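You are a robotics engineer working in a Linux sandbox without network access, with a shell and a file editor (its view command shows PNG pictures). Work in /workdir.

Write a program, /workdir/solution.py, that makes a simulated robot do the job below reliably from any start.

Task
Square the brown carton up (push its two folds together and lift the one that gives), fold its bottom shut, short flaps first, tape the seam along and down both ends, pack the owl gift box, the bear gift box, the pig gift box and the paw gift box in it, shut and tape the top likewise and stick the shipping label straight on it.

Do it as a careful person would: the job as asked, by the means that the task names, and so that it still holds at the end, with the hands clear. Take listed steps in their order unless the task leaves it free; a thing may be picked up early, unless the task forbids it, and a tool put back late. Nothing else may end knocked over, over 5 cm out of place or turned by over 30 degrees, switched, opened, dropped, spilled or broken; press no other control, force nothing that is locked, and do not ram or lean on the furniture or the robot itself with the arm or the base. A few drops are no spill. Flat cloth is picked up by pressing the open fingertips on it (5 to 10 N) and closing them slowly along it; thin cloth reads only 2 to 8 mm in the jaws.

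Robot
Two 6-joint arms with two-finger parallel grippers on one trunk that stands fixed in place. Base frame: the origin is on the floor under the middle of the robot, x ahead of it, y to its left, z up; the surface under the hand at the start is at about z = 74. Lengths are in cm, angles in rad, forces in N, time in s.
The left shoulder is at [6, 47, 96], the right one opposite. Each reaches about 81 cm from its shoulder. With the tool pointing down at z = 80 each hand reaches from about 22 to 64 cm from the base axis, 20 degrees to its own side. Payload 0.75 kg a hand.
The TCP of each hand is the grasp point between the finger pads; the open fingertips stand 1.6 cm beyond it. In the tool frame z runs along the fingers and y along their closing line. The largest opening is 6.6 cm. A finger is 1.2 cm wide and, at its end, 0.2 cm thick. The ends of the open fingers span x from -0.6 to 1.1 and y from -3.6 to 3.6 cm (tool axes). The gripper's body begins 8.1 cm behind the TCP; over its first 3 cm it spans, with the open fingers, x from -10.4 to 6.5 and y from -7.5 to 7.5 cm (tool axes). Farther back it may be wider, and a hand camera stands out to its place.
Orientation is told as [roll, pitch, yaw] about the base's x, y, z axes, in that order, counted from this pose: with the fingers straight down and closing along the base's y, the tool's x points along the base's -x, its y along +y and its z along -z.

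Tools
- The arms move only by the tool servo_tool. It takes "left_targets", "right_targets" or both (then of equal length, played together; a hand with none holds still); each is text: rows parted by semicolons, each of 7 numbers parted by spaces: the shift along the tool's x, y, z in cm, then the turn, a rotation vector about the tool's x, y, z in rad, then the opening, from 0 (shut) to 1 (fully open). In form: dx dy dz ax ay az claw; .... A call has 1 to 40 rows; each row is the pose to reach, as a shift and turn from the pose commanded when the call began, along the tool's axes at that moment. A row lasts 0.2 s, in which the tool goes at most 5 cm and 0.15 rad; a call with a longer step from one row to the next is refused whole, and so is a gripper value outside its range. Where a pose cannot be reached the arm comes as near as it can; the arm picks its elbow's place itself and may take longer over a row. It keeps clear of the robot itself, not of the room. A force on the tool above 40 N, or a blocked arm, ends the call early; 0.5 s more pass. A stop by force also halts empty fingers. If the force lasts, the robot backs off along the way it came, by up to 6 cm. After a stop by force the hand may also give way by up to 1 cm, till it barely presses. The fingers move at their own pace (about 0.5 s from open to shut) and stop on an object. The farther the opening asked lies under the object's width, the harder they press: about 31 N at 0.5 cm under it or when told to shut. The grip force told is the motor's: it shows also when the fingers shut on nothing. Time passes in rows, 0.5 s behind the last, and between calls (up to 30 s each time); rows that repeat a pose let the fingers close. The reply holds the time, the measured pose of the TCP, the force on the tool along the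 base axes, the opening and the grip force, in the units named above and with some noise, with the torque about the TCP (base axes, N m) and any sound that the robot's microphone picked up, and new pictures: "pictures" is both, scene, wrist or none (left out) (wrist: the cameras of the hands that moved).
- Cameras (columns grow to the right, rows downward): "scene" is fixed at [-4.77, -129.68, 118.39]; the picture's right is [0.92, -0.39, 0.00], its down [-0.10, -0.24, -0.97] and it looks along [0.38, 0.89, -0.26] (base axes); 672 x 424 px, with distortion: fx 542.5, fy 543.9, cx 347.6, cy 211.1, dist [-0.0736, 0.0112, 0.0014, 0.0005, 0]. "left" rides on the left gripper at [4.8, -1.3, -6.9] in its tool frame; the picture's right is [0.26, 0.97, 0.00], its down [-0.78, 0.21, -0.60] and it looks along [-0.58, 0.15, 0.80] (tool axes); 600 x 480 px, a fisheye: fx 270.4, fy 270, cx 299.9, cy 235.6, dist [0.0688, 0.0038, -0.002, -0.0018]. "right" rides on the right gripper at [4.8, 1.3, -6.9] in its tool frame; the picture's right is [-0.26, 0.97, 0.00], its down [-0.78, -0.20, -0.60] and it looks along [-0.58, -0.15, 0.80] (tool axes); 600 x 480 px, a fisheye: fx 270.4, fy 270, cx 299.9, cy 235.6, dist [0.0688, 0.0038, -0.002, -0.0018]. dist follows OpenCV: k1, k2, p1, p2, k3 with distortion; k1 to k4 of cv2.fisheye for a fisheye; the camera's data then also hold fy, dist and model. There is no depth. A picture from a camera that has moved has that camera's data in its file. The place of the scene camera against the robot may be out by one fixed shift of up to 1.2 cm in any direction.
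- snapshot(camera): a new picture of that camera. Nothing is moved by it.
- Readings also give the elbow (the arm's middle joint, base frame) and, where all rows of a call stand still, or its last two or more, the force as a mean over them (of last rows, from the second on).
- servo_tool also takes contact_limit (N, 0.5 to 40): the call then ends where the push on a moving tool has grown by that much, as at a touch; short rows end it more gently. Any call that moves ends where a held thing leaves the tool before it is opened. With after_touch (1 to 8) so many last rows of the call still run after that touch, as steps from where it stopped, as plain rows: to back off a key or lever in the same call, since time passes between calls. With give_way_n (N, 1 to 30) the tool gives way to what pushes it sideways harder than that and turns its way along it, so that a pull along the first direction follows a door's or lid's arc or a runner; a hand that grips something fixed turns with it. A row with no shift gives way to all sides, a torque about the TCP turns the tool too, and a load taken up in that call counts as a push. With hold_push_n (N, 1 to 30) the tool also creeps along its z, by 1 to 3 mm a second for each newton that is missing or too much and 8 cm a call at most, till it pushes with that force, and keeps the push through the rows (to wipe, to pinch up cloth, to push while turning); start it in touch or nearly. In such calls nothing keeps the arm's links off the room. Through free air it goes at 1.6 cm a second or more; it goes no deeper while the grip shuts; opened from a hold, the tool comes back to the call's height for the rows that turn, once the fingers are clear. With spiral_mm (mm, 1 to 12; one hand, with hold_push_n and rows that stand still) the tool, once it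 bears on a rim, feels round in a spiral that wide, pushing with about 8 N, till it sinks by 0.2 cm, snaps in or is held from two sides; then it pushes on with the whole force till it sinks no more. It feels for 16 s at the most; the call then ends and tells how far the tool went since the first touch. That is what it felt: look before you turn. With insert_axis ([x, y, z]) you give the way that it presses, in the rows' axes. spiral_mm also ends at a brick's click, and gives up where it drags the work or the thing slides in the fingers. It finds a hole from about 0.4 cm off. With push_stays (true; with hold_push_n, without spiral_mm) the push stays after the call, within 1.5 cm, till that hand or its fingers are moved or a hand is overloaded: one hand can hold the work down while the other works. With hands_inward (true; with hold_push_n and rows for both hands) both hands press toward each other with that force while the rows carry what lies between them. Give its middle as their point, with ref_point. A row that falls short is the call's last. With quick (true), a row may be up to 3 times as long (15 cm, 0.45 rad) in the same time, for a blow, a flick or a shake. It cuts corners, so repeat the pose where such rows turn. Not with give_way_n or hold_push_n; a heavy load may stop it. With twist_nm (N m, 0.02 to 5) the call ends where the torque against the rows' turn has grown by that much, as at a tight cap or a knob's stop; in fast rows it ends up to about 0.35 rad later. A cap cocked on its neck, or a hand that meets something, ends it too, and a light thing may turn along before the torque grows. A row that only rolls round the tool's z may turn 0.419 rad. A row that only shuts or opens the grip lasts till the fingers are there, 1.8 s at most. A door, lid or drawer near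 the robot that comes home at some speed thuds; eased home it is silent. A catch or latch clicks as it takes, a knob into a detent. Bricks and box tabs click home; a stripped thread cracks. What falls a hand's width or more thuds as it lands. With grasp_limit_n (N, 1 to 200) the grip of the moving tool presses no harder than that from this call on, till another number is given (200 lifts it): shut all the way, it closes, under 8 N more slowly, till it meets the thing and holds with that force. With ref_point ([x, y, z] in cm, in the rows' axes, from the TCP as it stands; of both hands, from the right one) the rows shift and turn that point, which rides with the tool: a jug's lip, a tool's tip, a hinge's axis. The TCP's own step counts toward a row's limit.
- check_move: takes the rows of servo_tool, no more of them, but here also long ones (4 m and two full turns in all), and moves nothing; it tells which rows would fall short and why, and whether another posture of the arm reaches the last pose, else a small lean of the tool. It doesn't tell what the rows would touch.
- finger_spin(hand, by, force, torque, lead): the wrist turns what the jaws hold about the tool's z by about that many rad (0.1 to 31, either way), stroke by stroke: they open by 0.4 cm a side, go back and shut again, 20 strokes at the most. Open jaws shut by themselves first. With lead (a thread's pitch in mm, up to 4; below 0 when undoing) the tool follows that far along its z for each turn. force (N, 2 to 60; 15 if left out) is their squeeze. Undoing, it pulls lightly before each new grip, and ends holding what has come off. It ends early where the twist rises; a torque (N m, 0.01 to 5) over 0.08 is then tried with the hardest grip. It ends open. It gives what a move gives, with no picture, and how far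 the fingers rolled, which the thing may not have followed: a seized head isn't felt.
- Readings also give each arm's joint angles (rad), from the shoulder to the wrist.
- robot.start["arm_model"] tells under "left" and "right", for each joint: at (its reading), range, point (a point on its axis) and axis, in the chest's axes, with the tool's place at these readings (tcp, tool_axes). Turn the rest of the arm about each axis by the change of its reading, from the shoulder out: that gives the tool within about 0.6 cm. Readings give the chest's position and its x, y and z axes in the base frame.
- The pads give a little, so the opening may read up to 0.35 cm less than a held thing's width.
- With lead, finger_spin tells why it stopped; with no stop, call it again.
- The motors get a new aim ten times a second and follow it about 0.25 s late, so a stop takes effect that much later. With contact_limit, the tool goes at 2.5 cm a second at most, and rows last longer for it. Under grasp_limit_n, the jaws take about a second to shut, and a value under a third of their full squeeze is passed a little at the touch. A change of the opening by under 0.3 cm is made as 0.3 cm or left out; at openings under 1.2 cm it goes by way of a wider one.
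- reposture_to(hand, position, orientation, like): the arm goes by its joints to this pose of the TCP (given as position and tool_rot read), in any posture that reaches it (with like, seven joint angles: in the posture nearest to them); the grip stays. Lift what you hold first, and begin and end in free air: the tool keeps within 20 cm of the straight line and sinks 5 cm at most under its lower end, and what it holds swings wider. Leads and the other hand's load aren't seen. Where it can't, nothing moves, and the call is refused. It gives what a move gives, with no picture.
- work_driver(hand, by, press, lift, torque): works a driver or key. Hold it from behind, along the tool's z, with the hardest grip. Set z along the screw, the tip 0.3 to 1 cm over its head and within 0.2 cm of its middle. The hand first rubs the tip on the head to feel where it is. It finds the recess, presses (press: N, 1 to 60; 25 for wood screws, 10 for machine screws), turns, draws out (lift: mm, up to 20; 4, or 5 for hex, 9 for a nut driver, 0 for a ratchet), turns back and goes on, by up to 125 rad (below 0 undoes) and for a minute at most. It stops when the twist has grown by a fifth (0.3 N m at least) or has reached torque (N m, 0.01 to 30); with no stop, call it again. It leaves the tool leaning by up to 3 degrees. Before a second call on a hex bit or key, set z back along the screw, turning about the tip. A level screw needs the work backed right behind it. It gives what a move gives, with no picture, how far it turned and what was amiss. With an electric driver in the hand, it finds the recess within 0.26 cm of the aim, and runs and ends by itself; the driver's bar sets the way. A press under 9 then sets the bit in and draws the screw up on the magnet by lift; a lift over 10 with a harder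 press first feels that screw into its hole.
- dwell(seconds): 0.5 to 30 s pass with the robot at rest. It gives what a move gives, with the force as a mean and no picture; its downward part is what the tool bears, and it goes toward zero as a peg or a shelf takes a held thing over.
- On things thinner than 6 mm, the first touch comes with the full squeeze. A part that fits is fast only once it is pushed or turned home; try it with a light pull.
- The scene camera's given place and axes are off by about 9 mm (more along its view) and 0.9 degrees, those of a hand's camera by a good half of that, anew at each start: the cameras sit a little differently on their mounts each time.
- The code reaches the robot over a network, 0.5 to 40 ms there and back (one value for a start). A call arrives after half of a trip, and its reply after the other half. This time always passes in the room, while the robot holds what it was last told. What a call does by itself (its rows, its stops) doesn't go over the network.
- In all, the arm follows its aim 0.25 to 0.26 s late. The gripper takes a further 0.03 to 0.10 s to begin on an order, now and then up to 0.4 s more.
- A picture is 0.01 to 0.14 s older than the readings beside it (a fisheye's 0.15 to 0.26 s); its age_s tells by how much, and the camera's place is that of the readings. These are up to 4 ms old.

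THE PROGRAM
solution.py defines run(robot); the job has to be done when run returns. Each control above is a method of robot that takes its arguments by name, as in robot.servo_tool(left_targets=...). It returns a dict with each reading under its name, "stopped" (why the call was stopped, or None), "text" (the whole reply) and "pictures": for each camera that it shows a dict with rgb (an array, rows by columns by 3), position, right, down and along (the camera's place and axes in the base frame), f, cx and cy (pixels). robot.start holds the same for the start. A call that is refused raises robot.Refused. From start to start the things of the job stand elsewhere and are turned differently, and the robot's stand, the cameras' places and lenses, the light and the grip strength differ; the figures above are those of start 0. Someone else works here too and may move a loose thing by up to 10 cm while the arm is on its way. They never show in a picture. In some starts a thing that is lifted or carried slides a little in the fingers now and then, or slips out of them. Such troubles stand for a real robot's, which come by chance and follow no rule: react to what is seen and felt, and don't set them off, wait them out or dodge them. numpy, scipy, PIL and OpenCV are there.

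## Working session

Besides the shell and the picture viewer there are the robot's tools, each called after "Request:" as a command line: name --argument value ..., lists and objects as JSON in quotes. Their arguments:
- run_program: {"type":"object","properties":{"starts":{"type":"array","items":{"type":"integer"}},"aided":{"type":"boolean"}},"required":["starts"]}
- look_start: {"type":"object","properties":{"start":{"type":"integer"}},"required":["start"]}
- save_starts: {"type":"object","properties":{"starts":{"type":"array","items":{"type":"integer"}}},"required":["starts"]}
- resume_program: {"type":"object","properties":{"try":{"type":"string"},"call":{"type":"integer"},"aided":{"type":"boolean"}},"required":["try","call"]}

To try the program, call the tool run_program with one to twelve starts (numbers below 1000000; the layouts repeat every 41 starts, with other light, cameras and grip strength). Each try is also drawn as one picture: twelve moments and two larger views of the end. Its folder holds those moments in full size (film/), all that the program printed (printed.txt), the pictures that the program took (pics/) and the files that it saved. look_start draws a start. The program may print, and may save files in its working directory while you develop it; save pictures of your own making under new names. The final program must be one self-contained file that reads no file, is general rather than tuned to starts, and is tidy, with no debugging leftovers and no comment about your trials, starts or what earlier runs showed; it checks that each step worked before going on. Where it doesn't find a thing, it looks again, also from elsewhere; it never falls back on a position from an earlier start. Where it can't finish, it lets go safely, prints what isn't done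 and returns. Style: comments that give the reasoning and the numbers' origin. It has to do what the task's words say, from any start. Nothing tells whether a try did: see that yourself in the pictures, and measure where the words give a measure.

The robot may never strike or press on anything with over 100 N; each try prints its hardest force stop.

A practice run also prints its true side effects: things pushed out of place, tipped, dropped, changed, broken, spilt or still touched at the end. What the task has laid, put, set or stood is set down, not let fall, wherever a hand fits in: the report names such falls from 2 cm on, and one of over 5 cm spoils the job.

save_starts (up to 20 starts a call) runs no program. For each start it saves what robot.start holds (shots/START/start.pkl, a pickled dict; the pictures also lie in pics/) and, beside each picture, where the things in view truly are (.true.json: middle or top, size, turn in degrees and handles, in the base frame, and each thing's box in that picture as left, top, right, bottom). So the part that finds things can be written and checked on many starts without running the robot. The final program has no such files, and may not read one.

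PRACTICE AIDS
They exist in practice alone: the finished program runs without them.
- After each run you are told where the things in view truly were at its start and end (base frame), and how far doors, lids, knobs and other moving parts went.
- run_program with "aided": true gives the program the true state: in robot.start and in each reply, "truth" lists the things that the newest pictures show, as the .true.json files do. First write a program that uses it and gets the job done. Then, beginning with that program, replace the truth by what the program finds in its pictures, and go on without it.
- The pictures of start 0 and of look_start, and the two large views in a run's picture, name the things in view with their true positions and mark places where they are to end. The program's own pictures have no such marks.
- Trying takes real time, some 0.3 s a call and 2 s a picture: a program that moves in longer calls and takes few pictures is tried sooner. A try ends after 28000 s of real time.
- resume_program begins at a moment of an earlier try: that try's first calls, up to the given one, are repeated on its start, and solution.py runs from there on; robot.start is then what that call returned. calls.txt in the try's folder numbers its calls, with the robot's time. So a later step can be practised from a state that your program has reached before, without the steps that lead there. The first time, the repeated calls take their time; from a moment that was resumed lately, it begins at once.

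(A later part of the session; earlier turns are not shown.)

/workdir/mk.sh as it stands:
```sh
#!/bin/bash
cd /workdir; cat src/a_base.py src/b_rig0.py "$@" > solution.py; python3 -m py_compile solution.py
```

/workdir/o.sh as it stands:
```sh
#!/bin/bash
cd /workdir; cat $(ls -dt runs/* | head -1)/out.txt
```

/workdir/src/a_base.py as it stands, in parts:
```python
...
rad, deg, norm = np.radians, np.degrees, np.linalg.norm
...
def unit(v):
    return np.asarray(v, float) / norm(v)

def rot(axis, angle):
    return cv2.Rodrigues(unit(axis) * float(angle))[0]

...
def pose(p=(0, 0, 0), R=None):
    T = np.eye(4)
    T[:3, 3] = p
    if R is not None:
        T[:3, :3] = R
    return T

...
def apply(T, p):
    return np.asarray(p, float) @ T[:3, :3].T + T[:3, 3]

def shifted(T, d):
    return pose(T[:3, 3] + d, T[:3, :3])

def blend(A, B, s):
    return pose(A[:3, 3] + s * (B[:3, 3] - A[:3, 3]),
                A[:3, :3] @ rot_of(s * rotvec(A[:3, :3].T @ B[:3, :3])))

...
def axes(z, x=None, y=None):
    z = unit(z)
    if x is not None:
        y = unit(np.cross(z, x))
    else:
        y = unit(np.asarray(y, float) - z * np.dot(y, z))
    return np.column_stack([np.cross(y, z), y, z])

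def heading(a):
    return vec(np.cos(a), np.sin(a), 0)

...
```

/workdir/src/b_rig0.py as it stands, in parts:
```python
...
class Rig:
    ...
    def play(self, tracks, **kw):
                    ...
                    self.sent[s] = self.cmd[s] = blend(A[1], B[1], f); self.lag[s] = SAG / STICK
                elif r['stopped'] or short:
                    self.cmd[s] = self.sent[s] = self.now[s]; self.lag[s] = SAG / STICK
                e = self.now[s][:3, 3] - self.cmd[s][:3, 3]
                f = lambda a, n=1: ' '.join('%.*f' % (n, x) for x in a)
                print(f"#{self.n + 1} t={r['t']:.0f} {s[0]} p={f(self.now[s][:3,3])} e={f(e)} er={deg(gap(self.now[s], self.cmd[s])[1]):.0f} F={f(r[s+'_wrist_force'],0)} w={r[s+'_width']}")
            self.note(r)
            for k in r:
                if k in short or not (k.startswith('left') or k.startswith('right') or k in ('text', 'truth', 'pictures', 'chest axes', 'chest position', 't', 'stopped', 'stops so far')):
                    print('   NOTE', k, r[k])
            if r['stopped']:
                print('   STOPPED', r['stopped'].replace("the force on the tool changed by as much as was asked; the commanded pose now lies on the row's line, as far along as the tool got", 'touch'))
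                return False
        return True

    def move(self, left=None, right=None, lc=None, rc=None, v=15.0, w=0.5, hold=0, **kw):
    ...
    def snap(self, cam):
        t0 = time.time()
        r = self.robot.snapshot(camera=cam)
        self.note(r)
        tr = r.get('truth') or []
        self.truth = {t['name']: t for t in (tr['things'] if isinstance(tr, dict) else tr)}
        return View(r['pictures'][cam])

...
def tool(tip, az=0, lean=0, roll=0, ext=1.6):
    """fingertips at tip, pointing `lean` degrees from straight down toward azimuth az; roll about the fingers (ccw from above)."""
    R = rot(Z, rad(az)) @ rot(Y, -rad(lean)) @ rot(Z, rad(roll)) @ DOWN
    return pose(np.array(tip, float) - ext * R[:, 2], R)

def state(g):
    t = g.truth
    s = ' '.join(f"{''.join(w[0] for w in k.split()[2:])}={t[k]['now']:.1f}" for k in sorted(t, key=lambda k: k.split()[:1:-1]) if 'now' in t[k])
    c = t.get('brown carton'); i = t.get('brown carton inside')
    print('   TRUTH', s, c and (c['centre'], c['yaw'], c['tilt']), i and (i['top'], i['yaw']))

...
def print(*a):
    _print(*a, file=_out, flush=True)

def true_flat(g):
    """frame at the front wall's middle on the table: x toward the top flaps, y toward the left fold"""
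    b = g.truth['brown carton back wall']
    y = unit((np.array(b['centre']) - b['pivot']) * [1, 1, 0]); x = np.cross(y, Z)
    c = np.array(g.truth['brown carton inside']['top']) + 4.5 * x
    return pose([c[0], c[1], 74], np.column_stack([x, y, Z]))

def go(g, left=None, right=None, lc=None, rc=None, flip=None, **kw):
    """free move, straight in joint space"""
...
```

View /workdir/tmp/a.png

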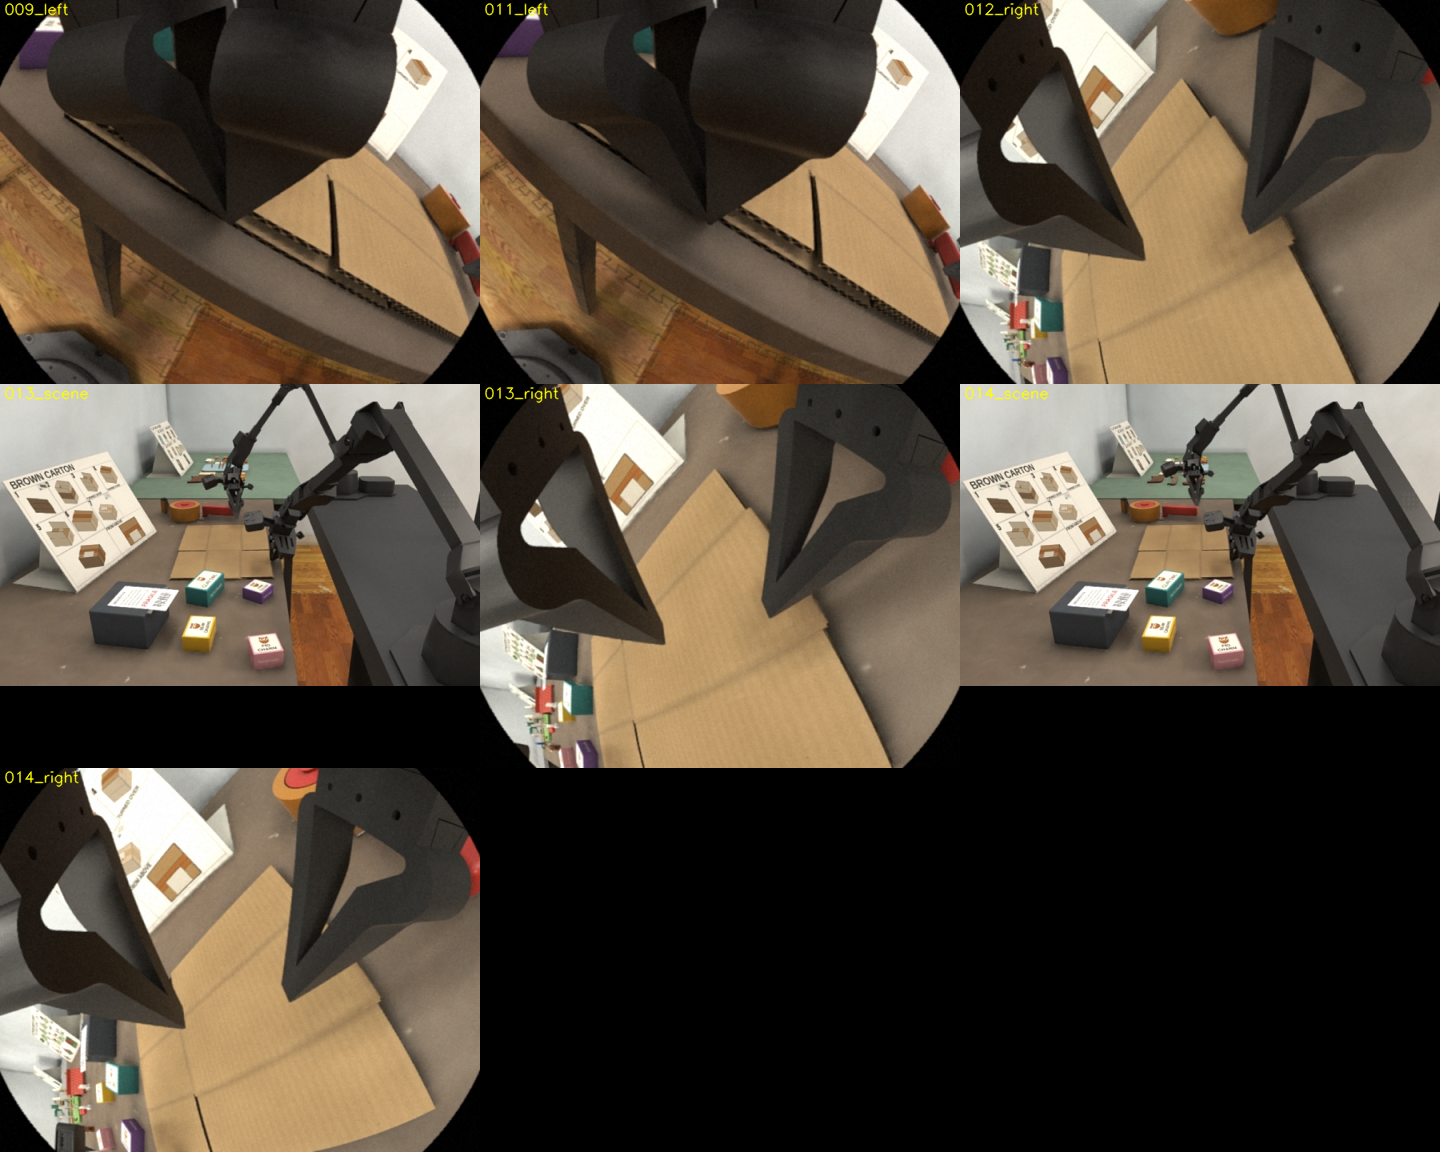

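```bash
cd /workdir && sed -i "s/if k in short or not (k.startswith('left')/if k in short or not (k.startswith('stopped') or k.startswith('left')/" src/b_rig0.py && cat > exp/e10.py <<'E'
def main(g):
    C = g.mem['C']
    def P(p, az, lean, claw, edge):
        d = heading(rad(az)) * np.sin(rad(lean)) - Z * np.cos(rad(lean))
        R = axes(d, x=edge)
        out = R[:, 1] * np.sign(-R[2, 1])
        return C @ pose(np.array(p) - 1.6 * R[:, 2] - 3.3 * claw * out - R[:, 0] * 0.25, R)
    R = lambda *p: P(p, 90, 45, 0.7, -X)
    g.move(right=R(-3.5, -28.5, 0.2), v=2)
    g.move(right=R(-3.5, -26.6, 0.3), v=2, pictures='wrist'); state(g)
    for z, y in ((2, -26.4), (7, -24.8)):
        g.move(right=R(-3.5, y, z), v=3, pictures='both'); state(g)
E
./mk.sh exp/e10.py; cat runs/015_start33/calls.txt | cut -c1-100
```

```text
1 3.6 s servo_tool
2 4.3 s reposture_to
3 4.3 s check_move
4 5.9 s servo_tool
5 7.3 s servo_tool
6 8.4 s servo_tool
7 9.8 s servo_tool
8 11.3 s servo_tool
9 12.6 s servo_tool
10 14.4 s servo_tool
11 15.5 s servo_tool
12 17.8 s servo_tool
```

Request:
resume_program --try "015_start33" --call 9 --aided true

```text
start 33: the program ran to its end; ended at 19 s after 4 calls; force stops 0; side effects: pk carton front bottom is still touched; picture: runs/016_start33/film.png
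truly, at the start (base frame, cm): brown carton middle [44.2, -8.0, 74.2], turned -87.0 degrees; owl gift box middle [47.0, 10.3, 76.1], turned -109.0 degrees; brown carton inside top [39.8, -8.2, 82.3], turned -87.0 degrees; bear gift box middle [46.1, 27.2, 75.6], turned -94.0 degrees; pig gift box middle [33.8, 32.4, 75.7], turned -167.0 degrees; paw gift box middle [35.0, 10.5, 75.4], turned -122.0 degrees; shipping label middle [56.9, 24.3, 81.5], turned -97.0 degrees; brown carton left bottom flap middle [35.4, -5.4, 74.8], turned to 0.0 degrees (shut 90.0, open 0.0); brown carton front bottom flap middle [35.1, -8.4, 74.2], turned to 0.0 degrees (shut 90.0, open 0.0); brown carton left wall middle [44.1, -5.0, 74.8], turned to 2.0 degrees (shut 90.0, open 0.0); brown carton back bottom flap middle [35.8, -24.4, 75.1], turned to 0.0 degrees (shut 90.0, open 0.0); label feeder middle [59.5, 24.0, 77.7], turned -97.0 degrees; brown carton back wall middle [45.0, -24.0, 75.1], turned to 178.0 degrees (shut 90.0, open 0.0); brown carton left top flap middle [52.8, -4.6, 74.8], turned to 0.0 degrees (shut 90.0, open 0.0); brown carton front top flap middle [53.4, -7.6, 74.2], turned to 0.0 degrees (shut 90.0, open 0.0); brown carton back top flap middle [54.1, -23.5, 75.1], turned to 0.0 degrees (shut 90.0, open 0.0)
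truly, at the end (base frame, cm): brown carton middle [44.6, -8.2, 74.2], turned -87.0 degrees; owl gift box middle [47.0, 10.3, 76.1], turned -109.0 degrees; brown carton inside top [40.2, -8.4, 82.4], turned -87.0 degrees; bear gift box middle [46.1, 27.2, 75.6], turned -94.0 degrees; pig gift box middle [33.8, 32.4, 75.7], turned -167.0 degrees; paw gift box middle [35.0, 10.5, 75.4], turned -122.0 degrees; shipping label middle [56.9, 24.3, 81.5], turned -97.0 degrees; brown carton front bottom flap middle [35.5, -8.6, 74.2], turned to -0.3 degrees (shut 90.0, open 0.0); brown carton left bottom flap middle [35.7, -5.6, 74.8], turned to 0.6 degrees (shut 90.0, open 0.0); brown carton right bottom flap middle [36.9, -27.6, 74.5], turned to -0.0 degrees (shut 90.0, open 0.0); brown carton back wall middle [45.5, -24.1, 75.1], turned to 178.0 degrees (shut 90.0, open 0.0); brown carton back bottom flap middle [36.3, -24.6, 75.2], turned to -0.0 degrees (shut 90.0, open 0.0); brown carton left wall middle [44.5, -5.2, 74.9], turned to 2.0 degrees (shut 90.0, open 0.0); brown carton back top flap middle [54.6, -23.7, 75.1], turned to 0.4 degrees (shut 90.0, open 0.0); brown carton left top flap middle [53.2, -4.7, 74.8], turned to 0.3 degrees (shut 90.0, open 0.0); brown carton front top flap middle [53.7, -7.7, 74.2], turned to 0.0 degrees (shut 90.0, open 0.0)
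truly, parts that move: brown carton left bottom flap turns from 90 (shut) to 0 (open) degrees: 0 at the start, 0 to 1.7 on the way, 0.6 at the end; brown carton front bottom flap turns from 90 (shut) to 0 (open) degrees: 0 at the start, -1.4 to 0 on the way, -0.3 at the end; brown carton left wall turns from 90 (shut) to 0 (open) degrees: 2 at the start, 2 to 2 on the way, 2 at the end; brown carton back bottom flap turns from 90 (shut) to 0 (open) degrees: 0 at the start, 0 to 0 on the way, -0 at the end; brown carton back wall turns from 90 (shut) to 0 (open) degrees: 178 at the start, 178 to 178 on the way, 178 at the end; brown carton left top flap turns from 90 (shut) to 0 (open) degrees: 0 at the start, 0 to 0.3 on the way, 0.3 at the end; brown carton front top flap turns from 90 (shut) to 0 (open) degrees: 0 at the start, 0 to 0 on the way, 0 at the end; brown carton back top flap turns from 90 (shut) to 0 (open) degrees: 0 at the start, 0 to 0.4 on the way, 0.4 at the end
```

```bash
cd /workdir && ./o.sh && python3 dev.py all 3 480
```

```text
restored /workdir/runs/015_start33/cmds.pkl 8
#1 t=14 r p=42.5 -35.6 77.6 e=0.2 0.5 0.6 er=1 F=-5 0 9 w=4.59
#2 t=16 r p=42.8 -34.7 77.5 e=0.5 -0.5 0.5 er=1 F=2 -5 4 w=4.62
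   TRUTH bbf=0.0 fbf=-0.0 lbf=0.0 rbf=-0.0 btf=0.0 rtf=-0.0 bw=178.0 lw=2.0 rw=2.0 ([44.5, -8.3, 74.2], -88.0, 0) ([40.1, -8.5, 82.4], -88.0)
#3 t=17 r p=42.6 -34.7 78.8 e=0.4 -0.7 0.1 er=1 F=3 -4 -4 w=4.67
   TRUTH bbf=0.0 fbf=-1.4 lbf=1.7 rbf=-0.0 btf=0.0 rtf=-0.0 bw=178.0 lw=2.0 rw=2.0 ([44.4, -8.2, 75.9], -87.0, 7) ([39.1, -8.5, 83.5], -87.0)
#4 t=19 r p=42.1 -32.2 83.9 e=-0.1 0.3 0.1 er=1 F=1 -0 -2 w=4.59
   TRUTH bbf=-0.0 fbf=-0.3 lbf=0.6 rbf=-0.0 btf=0.4 ftf=0.0 ltf=0.3 bw=178.0 lw=2.0 ([44.6, -8.2, 74.2], -87.0, 0) ([40.2, -8.4, 82.4], -87.0)
```

View /workdir/tmp/a.png

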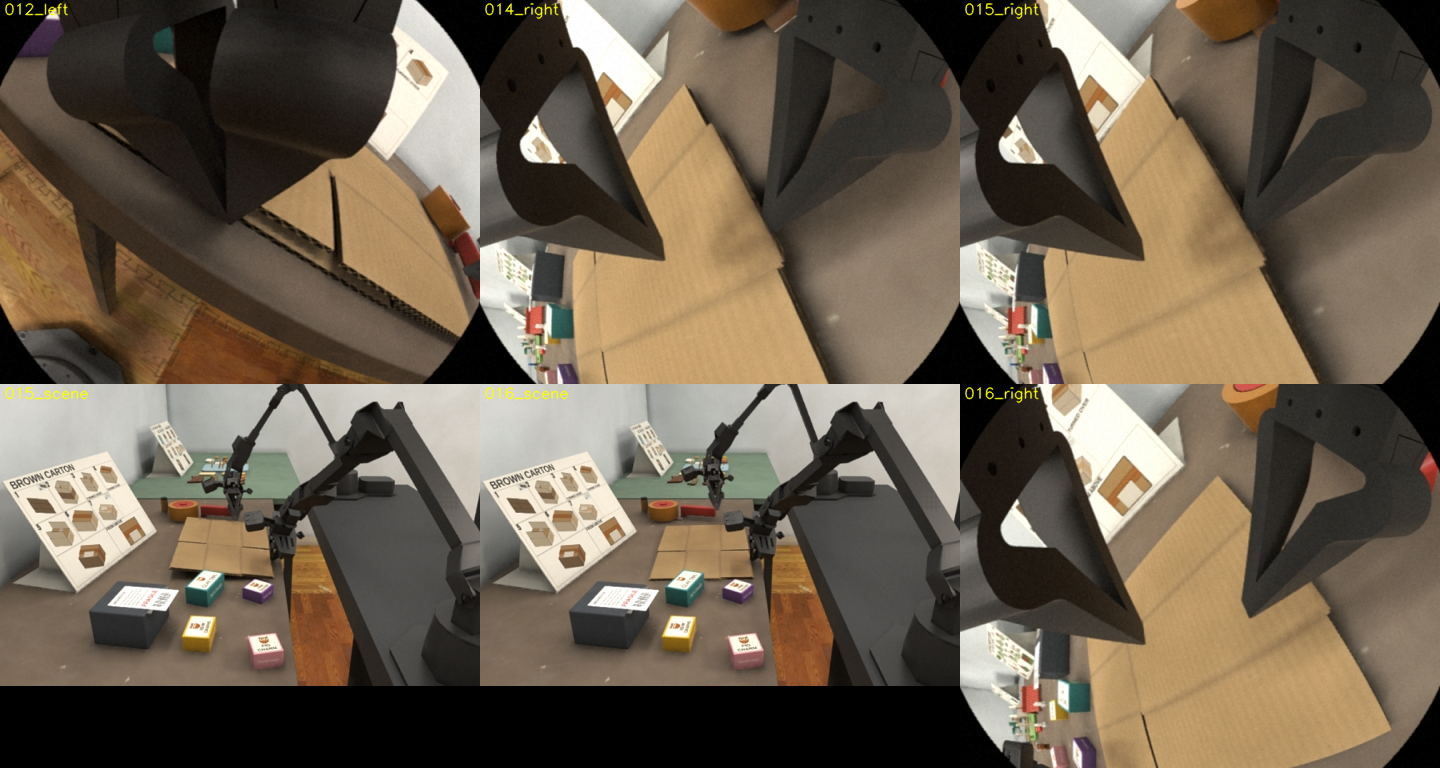

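```bash
cd /workdir && cat > exp/e11.py <<'E'
def main(g):
    C = g.mem['C'] = true_flat(g); ey = C[:3, 1]
    def P(p, az, lean, edge):
        R = axes(heading(rad(az)) * np.sin(rad(lean)) - Z * np.cos(rad(lean)), x=edge)
        return C @ pose(np.array(p) - R @ [0.25, 0, 1.6], R)
    L = lambda y, z: P([0, y, z], -90, 35, -X)
    R = lambda y, z: P([-1, y, z], 90, 30, -X)
    go(g, left=L(12.5, 10), right=R(-29, 10), lc=0, rc=0)
    g.move(left=L(12, 1.5), right=R(-28.5, 1.5), v=5)
    g.move(left=L(12, -2), contact_limit=6)
    g.move(right=R(-28.5, -2), contact_limit=6)
    zl = g.now['left'][2, 3] - L(0, 0)[2, 3]; zr = g.now['right'][2, 3] - R(0, 0)[2, 3]
    print('touch', zl, zr)
    g.move(right=R(-28.5, zr + 2), v=3)
    g.move(right=R(-28.0, zr + 0.8), v=2)
    e = g.now['right'][2, 3] - g.cmd['right'][2, 3]
    g.move(right=R(-25.0, zr + 0.8 - e), v=2, pictures='wrist'); state(g)
    for i in range(5):
        g.move(right=shifted(g.cmd['right'], ey * 0.7 + Z * 0.4), left=shifted(g.cmd['left'], -ey * 0.4), v=2, pictures='scene')
        state(g)
        if g.truth['brown carton back wall']['now'] < 172: break
    g.snap('left'); g.snap('right')
E
./mk.sh exp/e11.py; python3 dry.py 16
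```

```text
#3 rows=2 {'left table': (0.89, 1)} ('l', [0.65, 0.96, 1.32, 0.83, 0.78, -0.16])
#8 rows=3 {'left table': (0.89, 2)} ('l', [0.66, 0.96, 1.31, 0.83, 0.78, -0.14]) ('r', [0.21, 0.42, 2.41, 1.44, 0.46, -0.95])
#9 rows=3 {'left table': (0.88, 0)} ('l', [0.67, 0.97, 1.3, 0.82, 0.78, -0.13]) ('r', [0.23, 0.41, 2.4, 1.42, 0.45, -0.9])
#10 rows=3 {'left table': (0.88, 2)} ('l', [0.68, 0.97, 1.29, 0.82, 0.78, -0.12]) ('r', [0.26, 0.4, 2.39, 1.4, 0.45, -0.85])
#11 rows=3 {'left table': (0.88, 2)} ('l', [0.68, 0.98, 1.28, 0.81, 0.78, -0.11]) ('r', [0.28, 0.39, 2.38, 1.38, 0.45, -0.8])
#12 rows=3 {'left table': (0.87, 0)} ('l', [0.69, 0.98, 1.27, 0.81, 0.78, -0.1]) ('r', [0.3, 0.38, 2.37, 1.35, 0.44, -0.75])
dry end 14 calls 17 s
```

Request:
run_program --starts '[16]' --aided true

```text
start 16: the program ran to its end; ended at 19 s after 14 calls; force stops 0; side effects: pk carton is still touched; pk carton right is still touched; pk carton back is still touched; picture: runs/017_start16/film.png
truly, at the start (base frame, cm): brown carton middle [40.6, -7.4, 74.2], turned -103.0 degrees; owl gift box middle [35.8, 28.1, 76.1], turned -113.0 degrees; brown carton inside top [36.3, -6.4, 82.3], turned -103.0 degrees; bear gift box middle [26.8, 28.5, 75.6], turned -78.0 degrees; pig gift box middle [41.0, 12.7, 75.7], turned -110.0 degrees; paw gift box middle [31.7, 13.2, 75.4], turned -90.0 degrees; shipping label middle [48.9, 24.8, 81.5], turned -59.0 degrees; label feeder middle [51.1, 26.2, 77.7], turned -59.0 degrees; brown carton left bottom flap middle [32.8, -2.5, 74.8], turned to 0.0 degrees (shut 90.0, open 0.0); brown carton front bottom flap middle [31.7, -5.4, 74.2], turned to 0.0 degrees (shut 90.0, open 0.0); brown carton back bottom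 flap middle [28.1, -20.9, 75.1], turned to 0.0 degrees (shut 90.0, open 0.0); brown carton left wall middle [41.3, -4.5, 74.8], turned to 2.0 degrees (shut 90.0, open 0.0); brown carton right bottom flap middle [27.8, -23.9, 74.5], turned to -0.0 degrees (shut 90.0, open 0.0); brown carton back wall middle [37.0, -23.0, 75.1], turned to 178.0 degrees (shut 90.0, open 0.0); brown carton right wall middle [36.3, -26.0, 74.5], turned to 2.0 degrees (shut 90.0, open 0.0); brown carton left top flap middle [49.8, -6.5, 74.8], turned to 0.0 degrees (shut 90.0, open 0.0)
truly, at the end (base frame, cm): brown carton middle [43.8, -4.5, 74.3], turned -107.0 degrees; owl gift box middle [35.8, 28.1, 76.1], turned -113.0 degrees; bear gift box middle [26.8, 28.5, 75.6], turned -78.0 degrees; pig gift box middle [41.6, 13.6, 75.7], turned -102.0 degrees; paw gift box middle [31.7, 13.2, 75.4], turned -90.0 degrees; brown carton left wall middle [44.7, -1.6, 75.8], turned to 7.5 degrees (shut 90.0, open 0.0); brown carton right wall middle [38.3, -22.7, 75.1], turned to 7.5 degrees (shut 90.0, open 0.0); brown carton back wall middle [39.2, -19.7, 76.6], turned to 172.5 degrees (shut 90.0, open 0.0); brown carton right bottom flap middle [30.0, -20.2, 75.1], turned to -0.0 degrees (shut 90.0, open 0.0); brown carton left bottom flap middle [36.3, 0.9, 75.8], turned to 0.0 degrees (shut 90.0, open 0.0); brown carton left top flap middle [53.1, -4.1, 75.8], turned to 0.0 degrees (shut 90.0, open 0.0); brown carton right top flap middle [46.7, -25.2, 75.1], turned to -0.0 degrees (shut 90.0, open 0.0); brown carton back bottom flap middle [30.5, -17.1, 76.6], turned to 0.0 degrees (shut 90.0, open 0.0); brown carton front bottom flap middle [35.1, -1.9, 74.3], turned to -0.0 degrees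 (shut 90.0, open 0.0); brown carton back top flap middle [48.0, -22.4, 76.6], turned to 0.0 degrees (shut 90.0, open 0.0); label feeder middle [51.1, 26.2, 77.7], turned -59.0 degrees
truly, parts that move: brown carton left bottom flap turns from 90 (shut) to 0 (open) degrees: 0 at the start, 0 to 0 on the way, 0 at the end; brown carton front bottom flap turns from 90 (shut) to 0 (open) degrees: 0 at the start, 0 to 0 on the way, -0 at the end; brown carton back bottom flap turns from 90 (shut) to 0 (open) degrees: 0 at the start, 0 to 0 on the way, 0 at the end; brown carton left wall turns from 90 (shut) to 0 (open) degrees: 2 at the start, 2 to 7.5 on the way, 7.5 at the end; brown carton right bottom flap turns from 90 (shut) to 0 (open) degrees: -0 at the start, -0 to -0 on the way, -0 at the end; brown carton back wall turns from 90 (shut) to 0 (open) degrees: 178 at the start, 172.5 to 178 on the way, 172.5 at the end; brown carton right wall turns from 90 (shut) to 0 (open) degrees: 2 at the start, 2 to 7.5 on the way, 7.5 at the end; brown carton left top flap turns from 90 (shut) to 0 (open) degrees: 0 at the start, 0 to 0 on the way, 0 at the end
```

```bash
cd /workdir && ./o.sh && python3 dev.py all 3 480
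```

```text
#1 t=3 l p=43.7 5.7 84.6 e=-0.3 0.1 -0.7 er=1 F=-2 2 -0 w=0.0
#1 t=3 r p=33.4 -36.1 85.3 e=0.2 0.1 -0.1 er=1 F=3 0 -1 w=0.0
#2 t=5 l p=43.6 5.3 76.1 e=-0.3 0.2 -0.7 er=1 F=-2 2 1 w=0.0
#2 t=5 r p=33.2 -35.6 76.8 e=-0.0 0.2 -0.1 er=0 F=-1 -1 1 w=0.0
#3 t=6 l p=43.7 5.0 75.9 e=-0.2 0.3 0.0 er=1 F=-0 -2 3 w=0.0
   STOPPED stopped in row 1 (left hand): touch
#4 t=8 r p=33.5 -35.6 75.3 e=-0.1 0.2 0.3 er=1 F=-1 0 3 w=0.0
   STOPPED stopped in row 2 (right hand): touch
touch 0.599356729137611 -0.05564064605511021
#5 t=9 r p=33.2 -35.6 77.7 e=-0.1 0.2 0.3 er=1 F=2 1 -2 w=0.0
#6 t=11 r p=33.5 -35.1 76.4 e=0.1 0.2 0.3 er=1 F=-1 -0 2 w=0.0
#7 t=13 r p=34.2 -32.9 76.0 e=0.1 -0.5 0.1 er=1 F=-2 -6 -0 w=0.0
   TRUTH bbf=0.0 fbf=0.0 lbf=0.0 rbf=-0.0 ltf=0.0 rtf=-0.0 bw=178.0 lw=2.0 rw=2.0 ([41.8, -5.4, 74.4], -104.0, 1) ([37.5, -4.4, 82.6], -104.0)
#8 t=14 l p=45.0 6.2 75.9 e=1.2 1.8 -0.0 er=2 F=-3 11 3 w=0.0
#8 t=14 r p=34.4 -32.8 76.2 e=0.2 -1.1 0.0 er=2 F=-3 -10 -2 w=0.0
   TRUTH bbf=0.0 fbf=0.0 lbf=0.0 rbf=-0.0 ftf=0.0 ltf=0.0 rtf=-0.0 bw=178.0 lw=2.0 rw=2.0 ([42.0, -5.3, 74.4], -104.0, 1) None
#9 t=15 l p=45.3 6.3 75.9 e=1.5 2.3 0.0 er=2 F=-5 14 7 w=0.0
#9 t=15 r p=34.7 -32.6 76.5 e=0.3 -1.6 -0.1 er=3 F=-3 -14 -2 w=0.0
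   TRUTH bbf=0.0 fbf=0.0 lbf=0.0 rbf=-0.0 ltf=0.0 rtf=-0.0 bw=178.0 lw=2.0 rw=2.0 ([42.3, -5.3, 74.5], -105.0, 1) ([38.1, -4.2, 82.8], -105.0)
#10 t=16 l p=46.0 6.6 75.9 e=2.4 3.0 0.0 er=3 F=-1 14 5 w=0.0
#10 t=16 r p=34.9 -32.1 76.9 e=0.3 -1.8 -0.2 er=3 F=-4 -14 -1 w=0.0
   TRUTH bbf=0.0 fbf=0.0 lbf=0.0 rbf=-0.0 ltf=0.0 rtf=-0.0 bw=176.9 lw=3.1 rw=3.1 ([42.9, -4.9, 74.5], -106.0, 1) ([38.8, -3.7, 82.8], -106.0)
#11 t=18 l p=46.6 6.8 75.9 e=3.0 3.6 0.0 er=3 F=-1 18 6 w=0.0
#11 t=18 r p=35.1 -31.8 77.2 e=0.3 -2.1 -0.2 er=3 F=-5 -16 -2 w=0.0
   TRUTH bbf=0.0 fbf=0.0 lbf=0.0 rbf=-0.0 ltf=0.0 rtf=-0.0 bw=173.6 lw=6.4 rw=6.4 ([43.3, -4.7, 74.4], -106.0, 1) ([39.0, -3.6, 82.5], -106.0)
#12 t=19 l p=47.2 7.0 75.9 e=3.7 4.1 0.0 er=4 F=-1 18 7 w=0.0
#12 t=19 r p=35.3 -31.4 77.5 e=0.4 -2.5 -0.3 er=4 F=-4 -20 -1 w=0.0
   TRUTH bbf=0.0 fbf=0.0 lbf=0.0 rbf=-0.0 ltf=0.0 rtf=-0.0 bw=172.5 lw=7.5 rw=7.5 ([43.8, -4.5, 74.3], -107.0, 1) ([39.5, -3.4, 82.5], -107.0)
```

View /workdir/tmp/a.png

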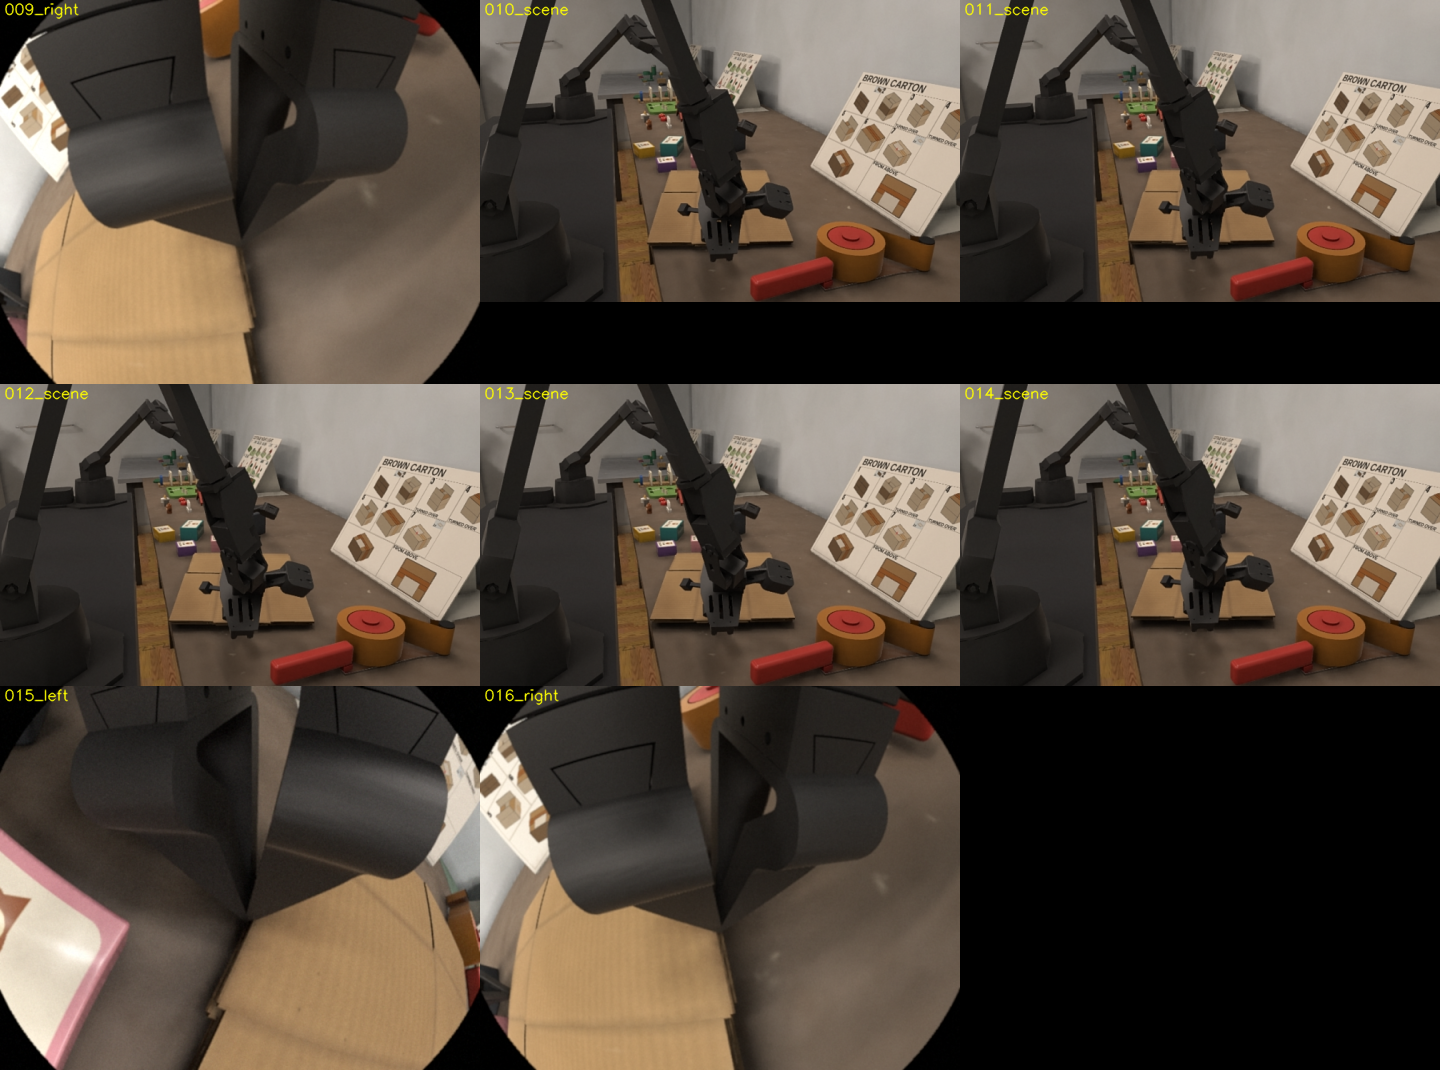

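```bash
cd /workdir
cat > exp/e12.py <<'E'
def main(g):
    C = g.mem['C']; ey = C[:3, 1]; ex = C[:3, 0]
    T0 = g.now['right']; F0 = apply(T0, [0.25, 0, 1.6])
    H = F0 + 16 * (np.cos(rad(7.5)) * ey - np.sin(rad(7.5)) * Z) - 1.5 * ey
    def R(th, push=0.8):
        F = H + 16 * (-np.cos(rad(th)) * ey + np.sin(rad(th)) * Z)
        F = F + push * unit(H + 22 * ey - F)
        return pose(F, rot(ex, rad(np.interp(th, [0, 90, 130], [0, -15, -20])))) @ pose(-F0) @ T0
    Lp = shifted(g.cmd['left'], ey * 2.2 + ex * 1.5 - Z * 0.5)
    g.move(right=[R(t, p) for t, p in ((10, 3.5), (14, 3), (18, 2), (22, 1.2))], left=[blend(g.cmd['left'], Lp, s) for s in (0, .3, .6, 1)], v=3, pictures='scene'); state(g)
    for a, b in ((22, 55), (55, 90), (90, 110)):
        g.move(right=[R(t) for t in np.linspace(a, b, 8)[1:]], v=6, pictures='both'); state(g)
    g.move(right=shifted(R(100, -2), -4 * ey), v=5, pictures='scene'); state(g)
    g.move(right=R(60, -8), v=5, pictures='scene'); state(g)
    g.move(right=g.cmd['right'], hold=30, pictures='scene'); state(g)
E
./mk.sh exp/e12.py; python3 dry.py 17 12
```

```text
dry end 7 calls 42 s
```

Request:
resume_program --try "017_start16" --call 12 --aided true

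```text
start 16: the program ran to its end; ended at 42 s after 7 calls; force stops 0; side effects: none; picture: runs/018_start16/film.png
truly, at the start (base frame, cm): brown carton middle [40.6, -7.4, 74.2], turned -103.0 degrees; owl gift box middle [35.8, 28.1, 76.1], turned -113.0 degrees; brown carton inside top [36.3, -6.4, 82.3], turned -103.0 degrees; bear gift box middle [26.8, 28.5, 75.6], turned -78.0 degrees; pig gift box middle [41.0, 12.7, 75.7], turned -110.0 degrees; paw gift box middle [31.7, 13.2, 75.4], turned -90.0 degrees; shipping label middle [48.9, 24.8, 81.5], turned -59.0 degrees; label feeder middle [51.1, 26.2, 77.7], turned -59.0 degrees; brown carton left bottom flap middle [32.8, -2.5, 74.8], turned to 0.0 degrees (shut 90.0, open 0.0); brown carton front bottom flap middle [31.7, -5.4, 74.2], turned to 0.0 degrees (shut 90.0, open 0.0); brown carton back bottom flap middle [28.1, -20.9, 75.1], turned to 0.0 degrees (shut 90.0, open 0.0); brown carton left wall middle [41.3, -4.5, 74.8], turned to 2.0 degrees (shut 90.0, open 0.0); brown carton right bottom flap middle [27.8, -23.9, 74.5], turned to -0.0 degrees (shut 90.0, open 0.0); brown carton back wall middle [37.0, -23.0, 75.1], turned to 178.0 degrees (shut 90.0, open 0.0); brown carton right wall middle [36.3, -26.0, 74.5], turned to 2.0 degrees (shut 90.0, open 0.0); brown carton left top flap middle [49.8, -6.5, 74.8], turned to 0.0 degrees (shut 90.0, open 0.0)
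truly, at the end (base frame, cm): brown carton middle [42.1, -9.3, 74.2], turned -109.0 degrees; owl gift box middle [35.8, 28.1, 76.1], turned -113.0 degrees; bear gift box middle [26.8, 28.5, 75.6], turned -78.0 degrees; pig gift box middle [41.6, 13.6, 75.7], turned -102.0 degrees; paw gift box middle [31.7, 13.2, 75.4], turned -90.0 degrees; shipping label middle [48.9, 24.8, 81.5], turned -59.0 degrees; brown carton left wall middle [44.7, -1.5, 81.9], turned to 68.1 degrees (shut 90.0, open 0.0); brown carton left bottom flap middle [36.5, 1.3, 81.9], turned to 0.0 degrees (shut 90.0, open 0.0); brown carton left top flap middle [53.0, -4.3, 81.9], turned to 0.0 degrees (shut 90.0, open 0.0); brown carton right wall middle [37.6, -22.7, 81.7], turned to 68.1 degrees (shut 90.0, open 0.0); brown carton right top flap middle [45.9, -25.5, 81.7], turned to -0.0 degrees (shut 90.0, open 0.0); brown carton right bottom flap middle [29.3, -19.9, 81.7], turned to -0.0 degrees (shut 90.0, open 0.0); brown carton front bottom flap middle [33.5, -6.3, 74.2], turned to 0.4 degrees (shut 90.0, open 0.0); brown carton back wall middle [40.2, -14.9, 89.4], turned to 111.9 degrees (shut 90.0, open 0.0); brown carton front top flap middle [50.8, -12.2, 74.2], turned to 0.0 degrees (shut 90.0, open 0.0); brown carton back top flap middle [48.9, -17.8, 89.4], turned to 0.0 degrees (shut 90.0, open 0.0)
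truly, parts that move: brown carton left bottom flap turns from 90 (shut) to 0 (open) degrees: 0 at the start, 0 to 0 on the way, 0 at the end; brown carton front bottom flap turns from 90 (shut) to 0 (open) degrees: 0 at the start, 0 to 0.4 on the way, 0.4 at the end; brown carton back bottom flap turns from 90 (shut) to 0 (open) degrees: 0 at the start, 0 to 0 on the way, 0 at the end; brown carton left wall turns from 90 (shut) to 0 (open) degrees: 2 at the start, 2 to 132.6 on the way, 68.1 at the end; brown carton right bottom flap turns from 90 (shut) to 0 (open) degrees: -0 at the start, -0 to -0 on the way, -0 at the end; brown carton back wall turns from 90 (shut) to 0 (open) degrees: 178 at the start, 47.4 to 178 on the way, 111.9 at the end; brown carton right wall turns from 90 (shut) to 0 (open) degrees: 2 at the start, 2 to 132.6 on the way, 68.1 at the end; brown carton left top flap turns from 90 (shut) to 0 (open) degrees: 0 at the start, 0 to 0 on the way, 0 at the end
```

```bash
cd /workdir && ./o.sh && python3 dev.py all 4 360
```

```text
restored /workdir/runs/017_start16/cmds.pkl 12
#1 t=21 l p=47.2 6.7 75.9 e=1.7 2.1 0.5 er=2 F=-2 8 6 w=0.0
#1 t=21 r p=35.3 -31.1 81.6 e=-0.2 -0.5 0.3 er=1 F=1 -2 -2 w=0.0
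   TRUTH bbf=0.0 fbf=-0.0 lbf=0.0 rbf=-0.0 ltf=0.0 rtf=-0.0 bw=174.5 lw=5.5 rw=5.5 ([43.8, -4.7, 75.6], -107.0, 6) ([40.0, -2.7, 83.9], -107.0)
#2 t=24 r p=36.6 -26.1 88.5 e=-0.1 -0.7 0.2 er=1 F=-2 -4 -0 w=0.0
   TRUTH bbf=0.0 fbf=-0.0 lbf=0.0 rbf=-0.0 ltf=0.0 rtf=-0.0 bw=132.8 lw=47.2 rw=47.2 ([43.6, -4.9, 74.7], -107.0, 2) ([39.6, -3.6, 83.0], -107.0)
#3 t=28 r p=39.0 -17.4 92.0 e=0.2 -0.9 0.9 er=1 F=-9 -11 14 w=0.0
   TRUTH bbf=0.0 fbf=-0.0 lbf=0.0 rbf=-0.0 ltf=0.0 rtf=-0.0 bw=95.2 lw=84.8 rw=84.8 ([43.7, -5.1, 74.5], -107.0, 1) ([39.4, -4.0, 82.6], -107.0)
#4 t=30 r p=40.7 -13.0 90.0 e=0.7 -1.9 -0.1 er=2 F=-4 -10 0 w=0.0
   TRUTH bbf=0.0 lbf=0.0 rbf=-0.0 btf=0.0 ltf=0.0 rtf=-0.0 bw=47.4 lw=132.6 rw=132.6 ([42.5, -11.5, 76.3], -106.0, 8) ([37.7, -11.3, 84.3], -106.0)
#5 t=32 r p=38.0 -19.9 92.9 e=-0.0 -0.2 0.3 er=1 F=2 3 1 w=0.0
   TRUTH bbf=0.0 fbf=0.4 lbf=0.0 rbf=-0.0 btf=0.0 ltf=0.0 rtf=-0.0 bw=108.1 lw=71.9 rw=71.9 ([42.1, -9.3, 74.2], -109.0, 0) None
#6 t=35 r p=35.0 -32.3 93.2 e=-0.1 -0.3 0.4 er=1 F=2 1 -1 w=0.0
   TRUTH fbf=0.4 lbf=0.0 rbf=-0.0 ftf=0.0 ltf=0.0 rtf=-0.0 bw=111.9 lw=68.1 rw=68.1 ([42.1, -9.3, 74.2], -109.0, 0) None
#7 t=42 r p=34.9 -32.4 93.1 e=-0.2 -0.3 0.4 er=1 F=2 1 -0 w=0.0
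   TRUTH fbf=0.4 lbf=0.0 rbf=-0.0 btf=0.0 ftf=0.0 ltf=0.0 rtf=-0.0 bw=111.9 lw=68.1 rw=68.1 ([42.1, -9.3, 74.2], -109.0, 0) None
```

View /workdir/tmp/a.png

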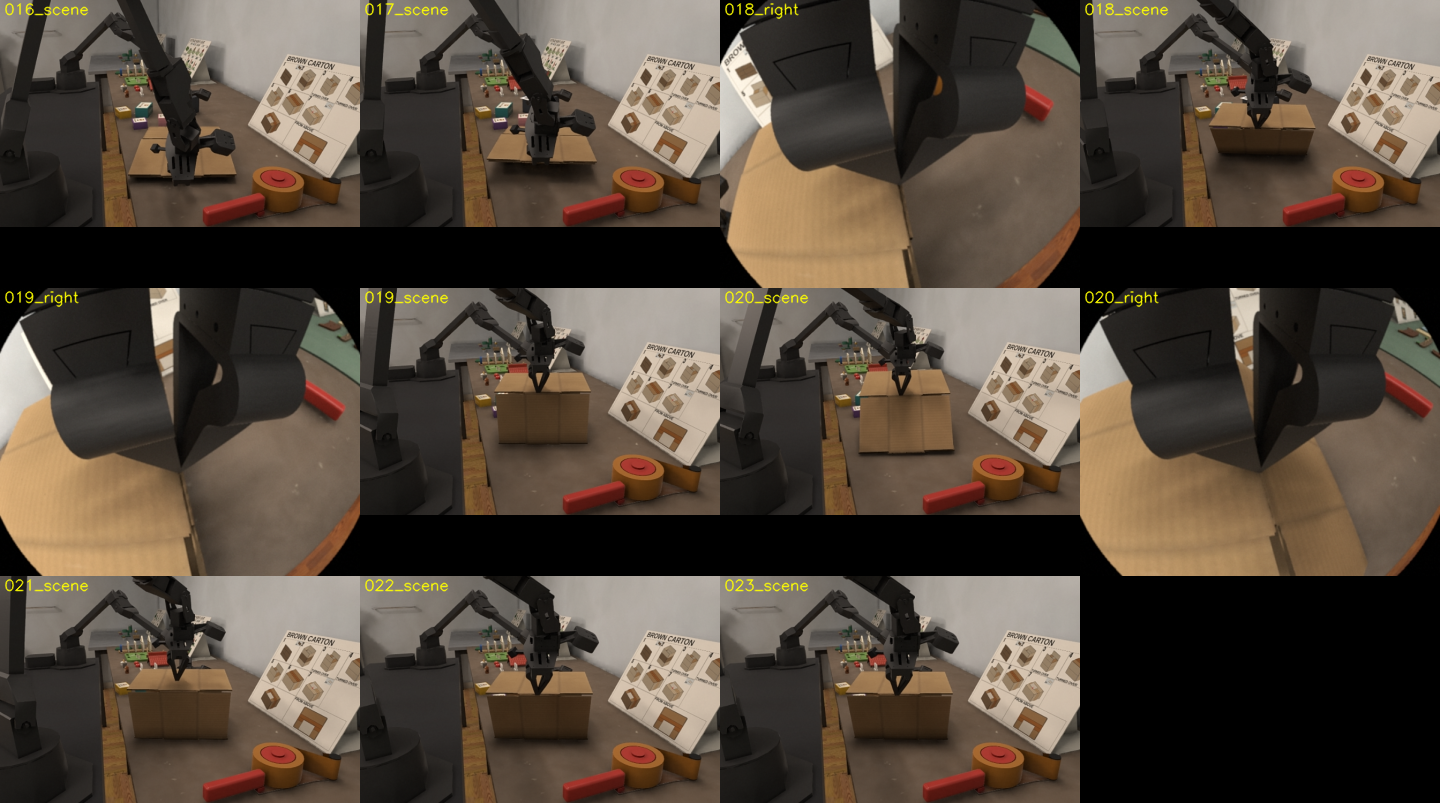

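```bash
cd /workdir && cat >> src/b_rig0.py <<'E'

def carton(g):
    """true frame at the front wall's inner middle: x toward the top flaps, y toward the left fold, z inward; and wall angle"""
    t = g.truth
    w = t['brown carton right wall']; x = -unit(w['axis']); th = rad(w['now'])
    d = unit(np.array(w['centre']) - w['pivot'])
    y = -rot(x, th) @ d
    R = axes(np.cross(x, y), x=x)
    return pose(np.array(w['pivot']) + 11 * R[:, 1], R), w['now']
E
cat > exp/e13.py <<'E'
def main(g):
    g.move(left=[shifted(g.cmd['left'], [0, 2, 12]), shifted(g.cmd['left'], [-10, 20, 22])])
    for top in (100, 140, 155):
        g.snap('scene'); C, th = carton(g)
        def R(a, r): return C @ tool([0, -6 - r * np.cos(rad(a)), 0.35 + r * np.sin(rad(a))], 90, 10, -90)
        g.move(right=R(th, 19), v=10)
        g.move(right=R(th, 15.2), v=3)
        g.move(right=[R(a, 15.2) for a in np.linspace(th, 100, 6)], v=4, pictures='scene'); state(g)
        if top > 100:
            g.move(right=[R(a, 15.5) for a in np.linspace(100, top, 6)], v=6, pictures='scene'); state(g)
        g.move(right=[R(a, 16.8) for a in np.linspace(top, 90, 6)] + [R(80, 20)], v=6, hold=5, pictures='scene'); state(g)
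E
./mk.sh exp/e13.py; python3 dry.py 18 7; cat runs/018_start16/calls.txt | tail -3
```

```text
dry end 18 calls 88 s
17 32.2 s servo_tool
18 35.3 s servo_tool
19 42.1 s servo_tool
```

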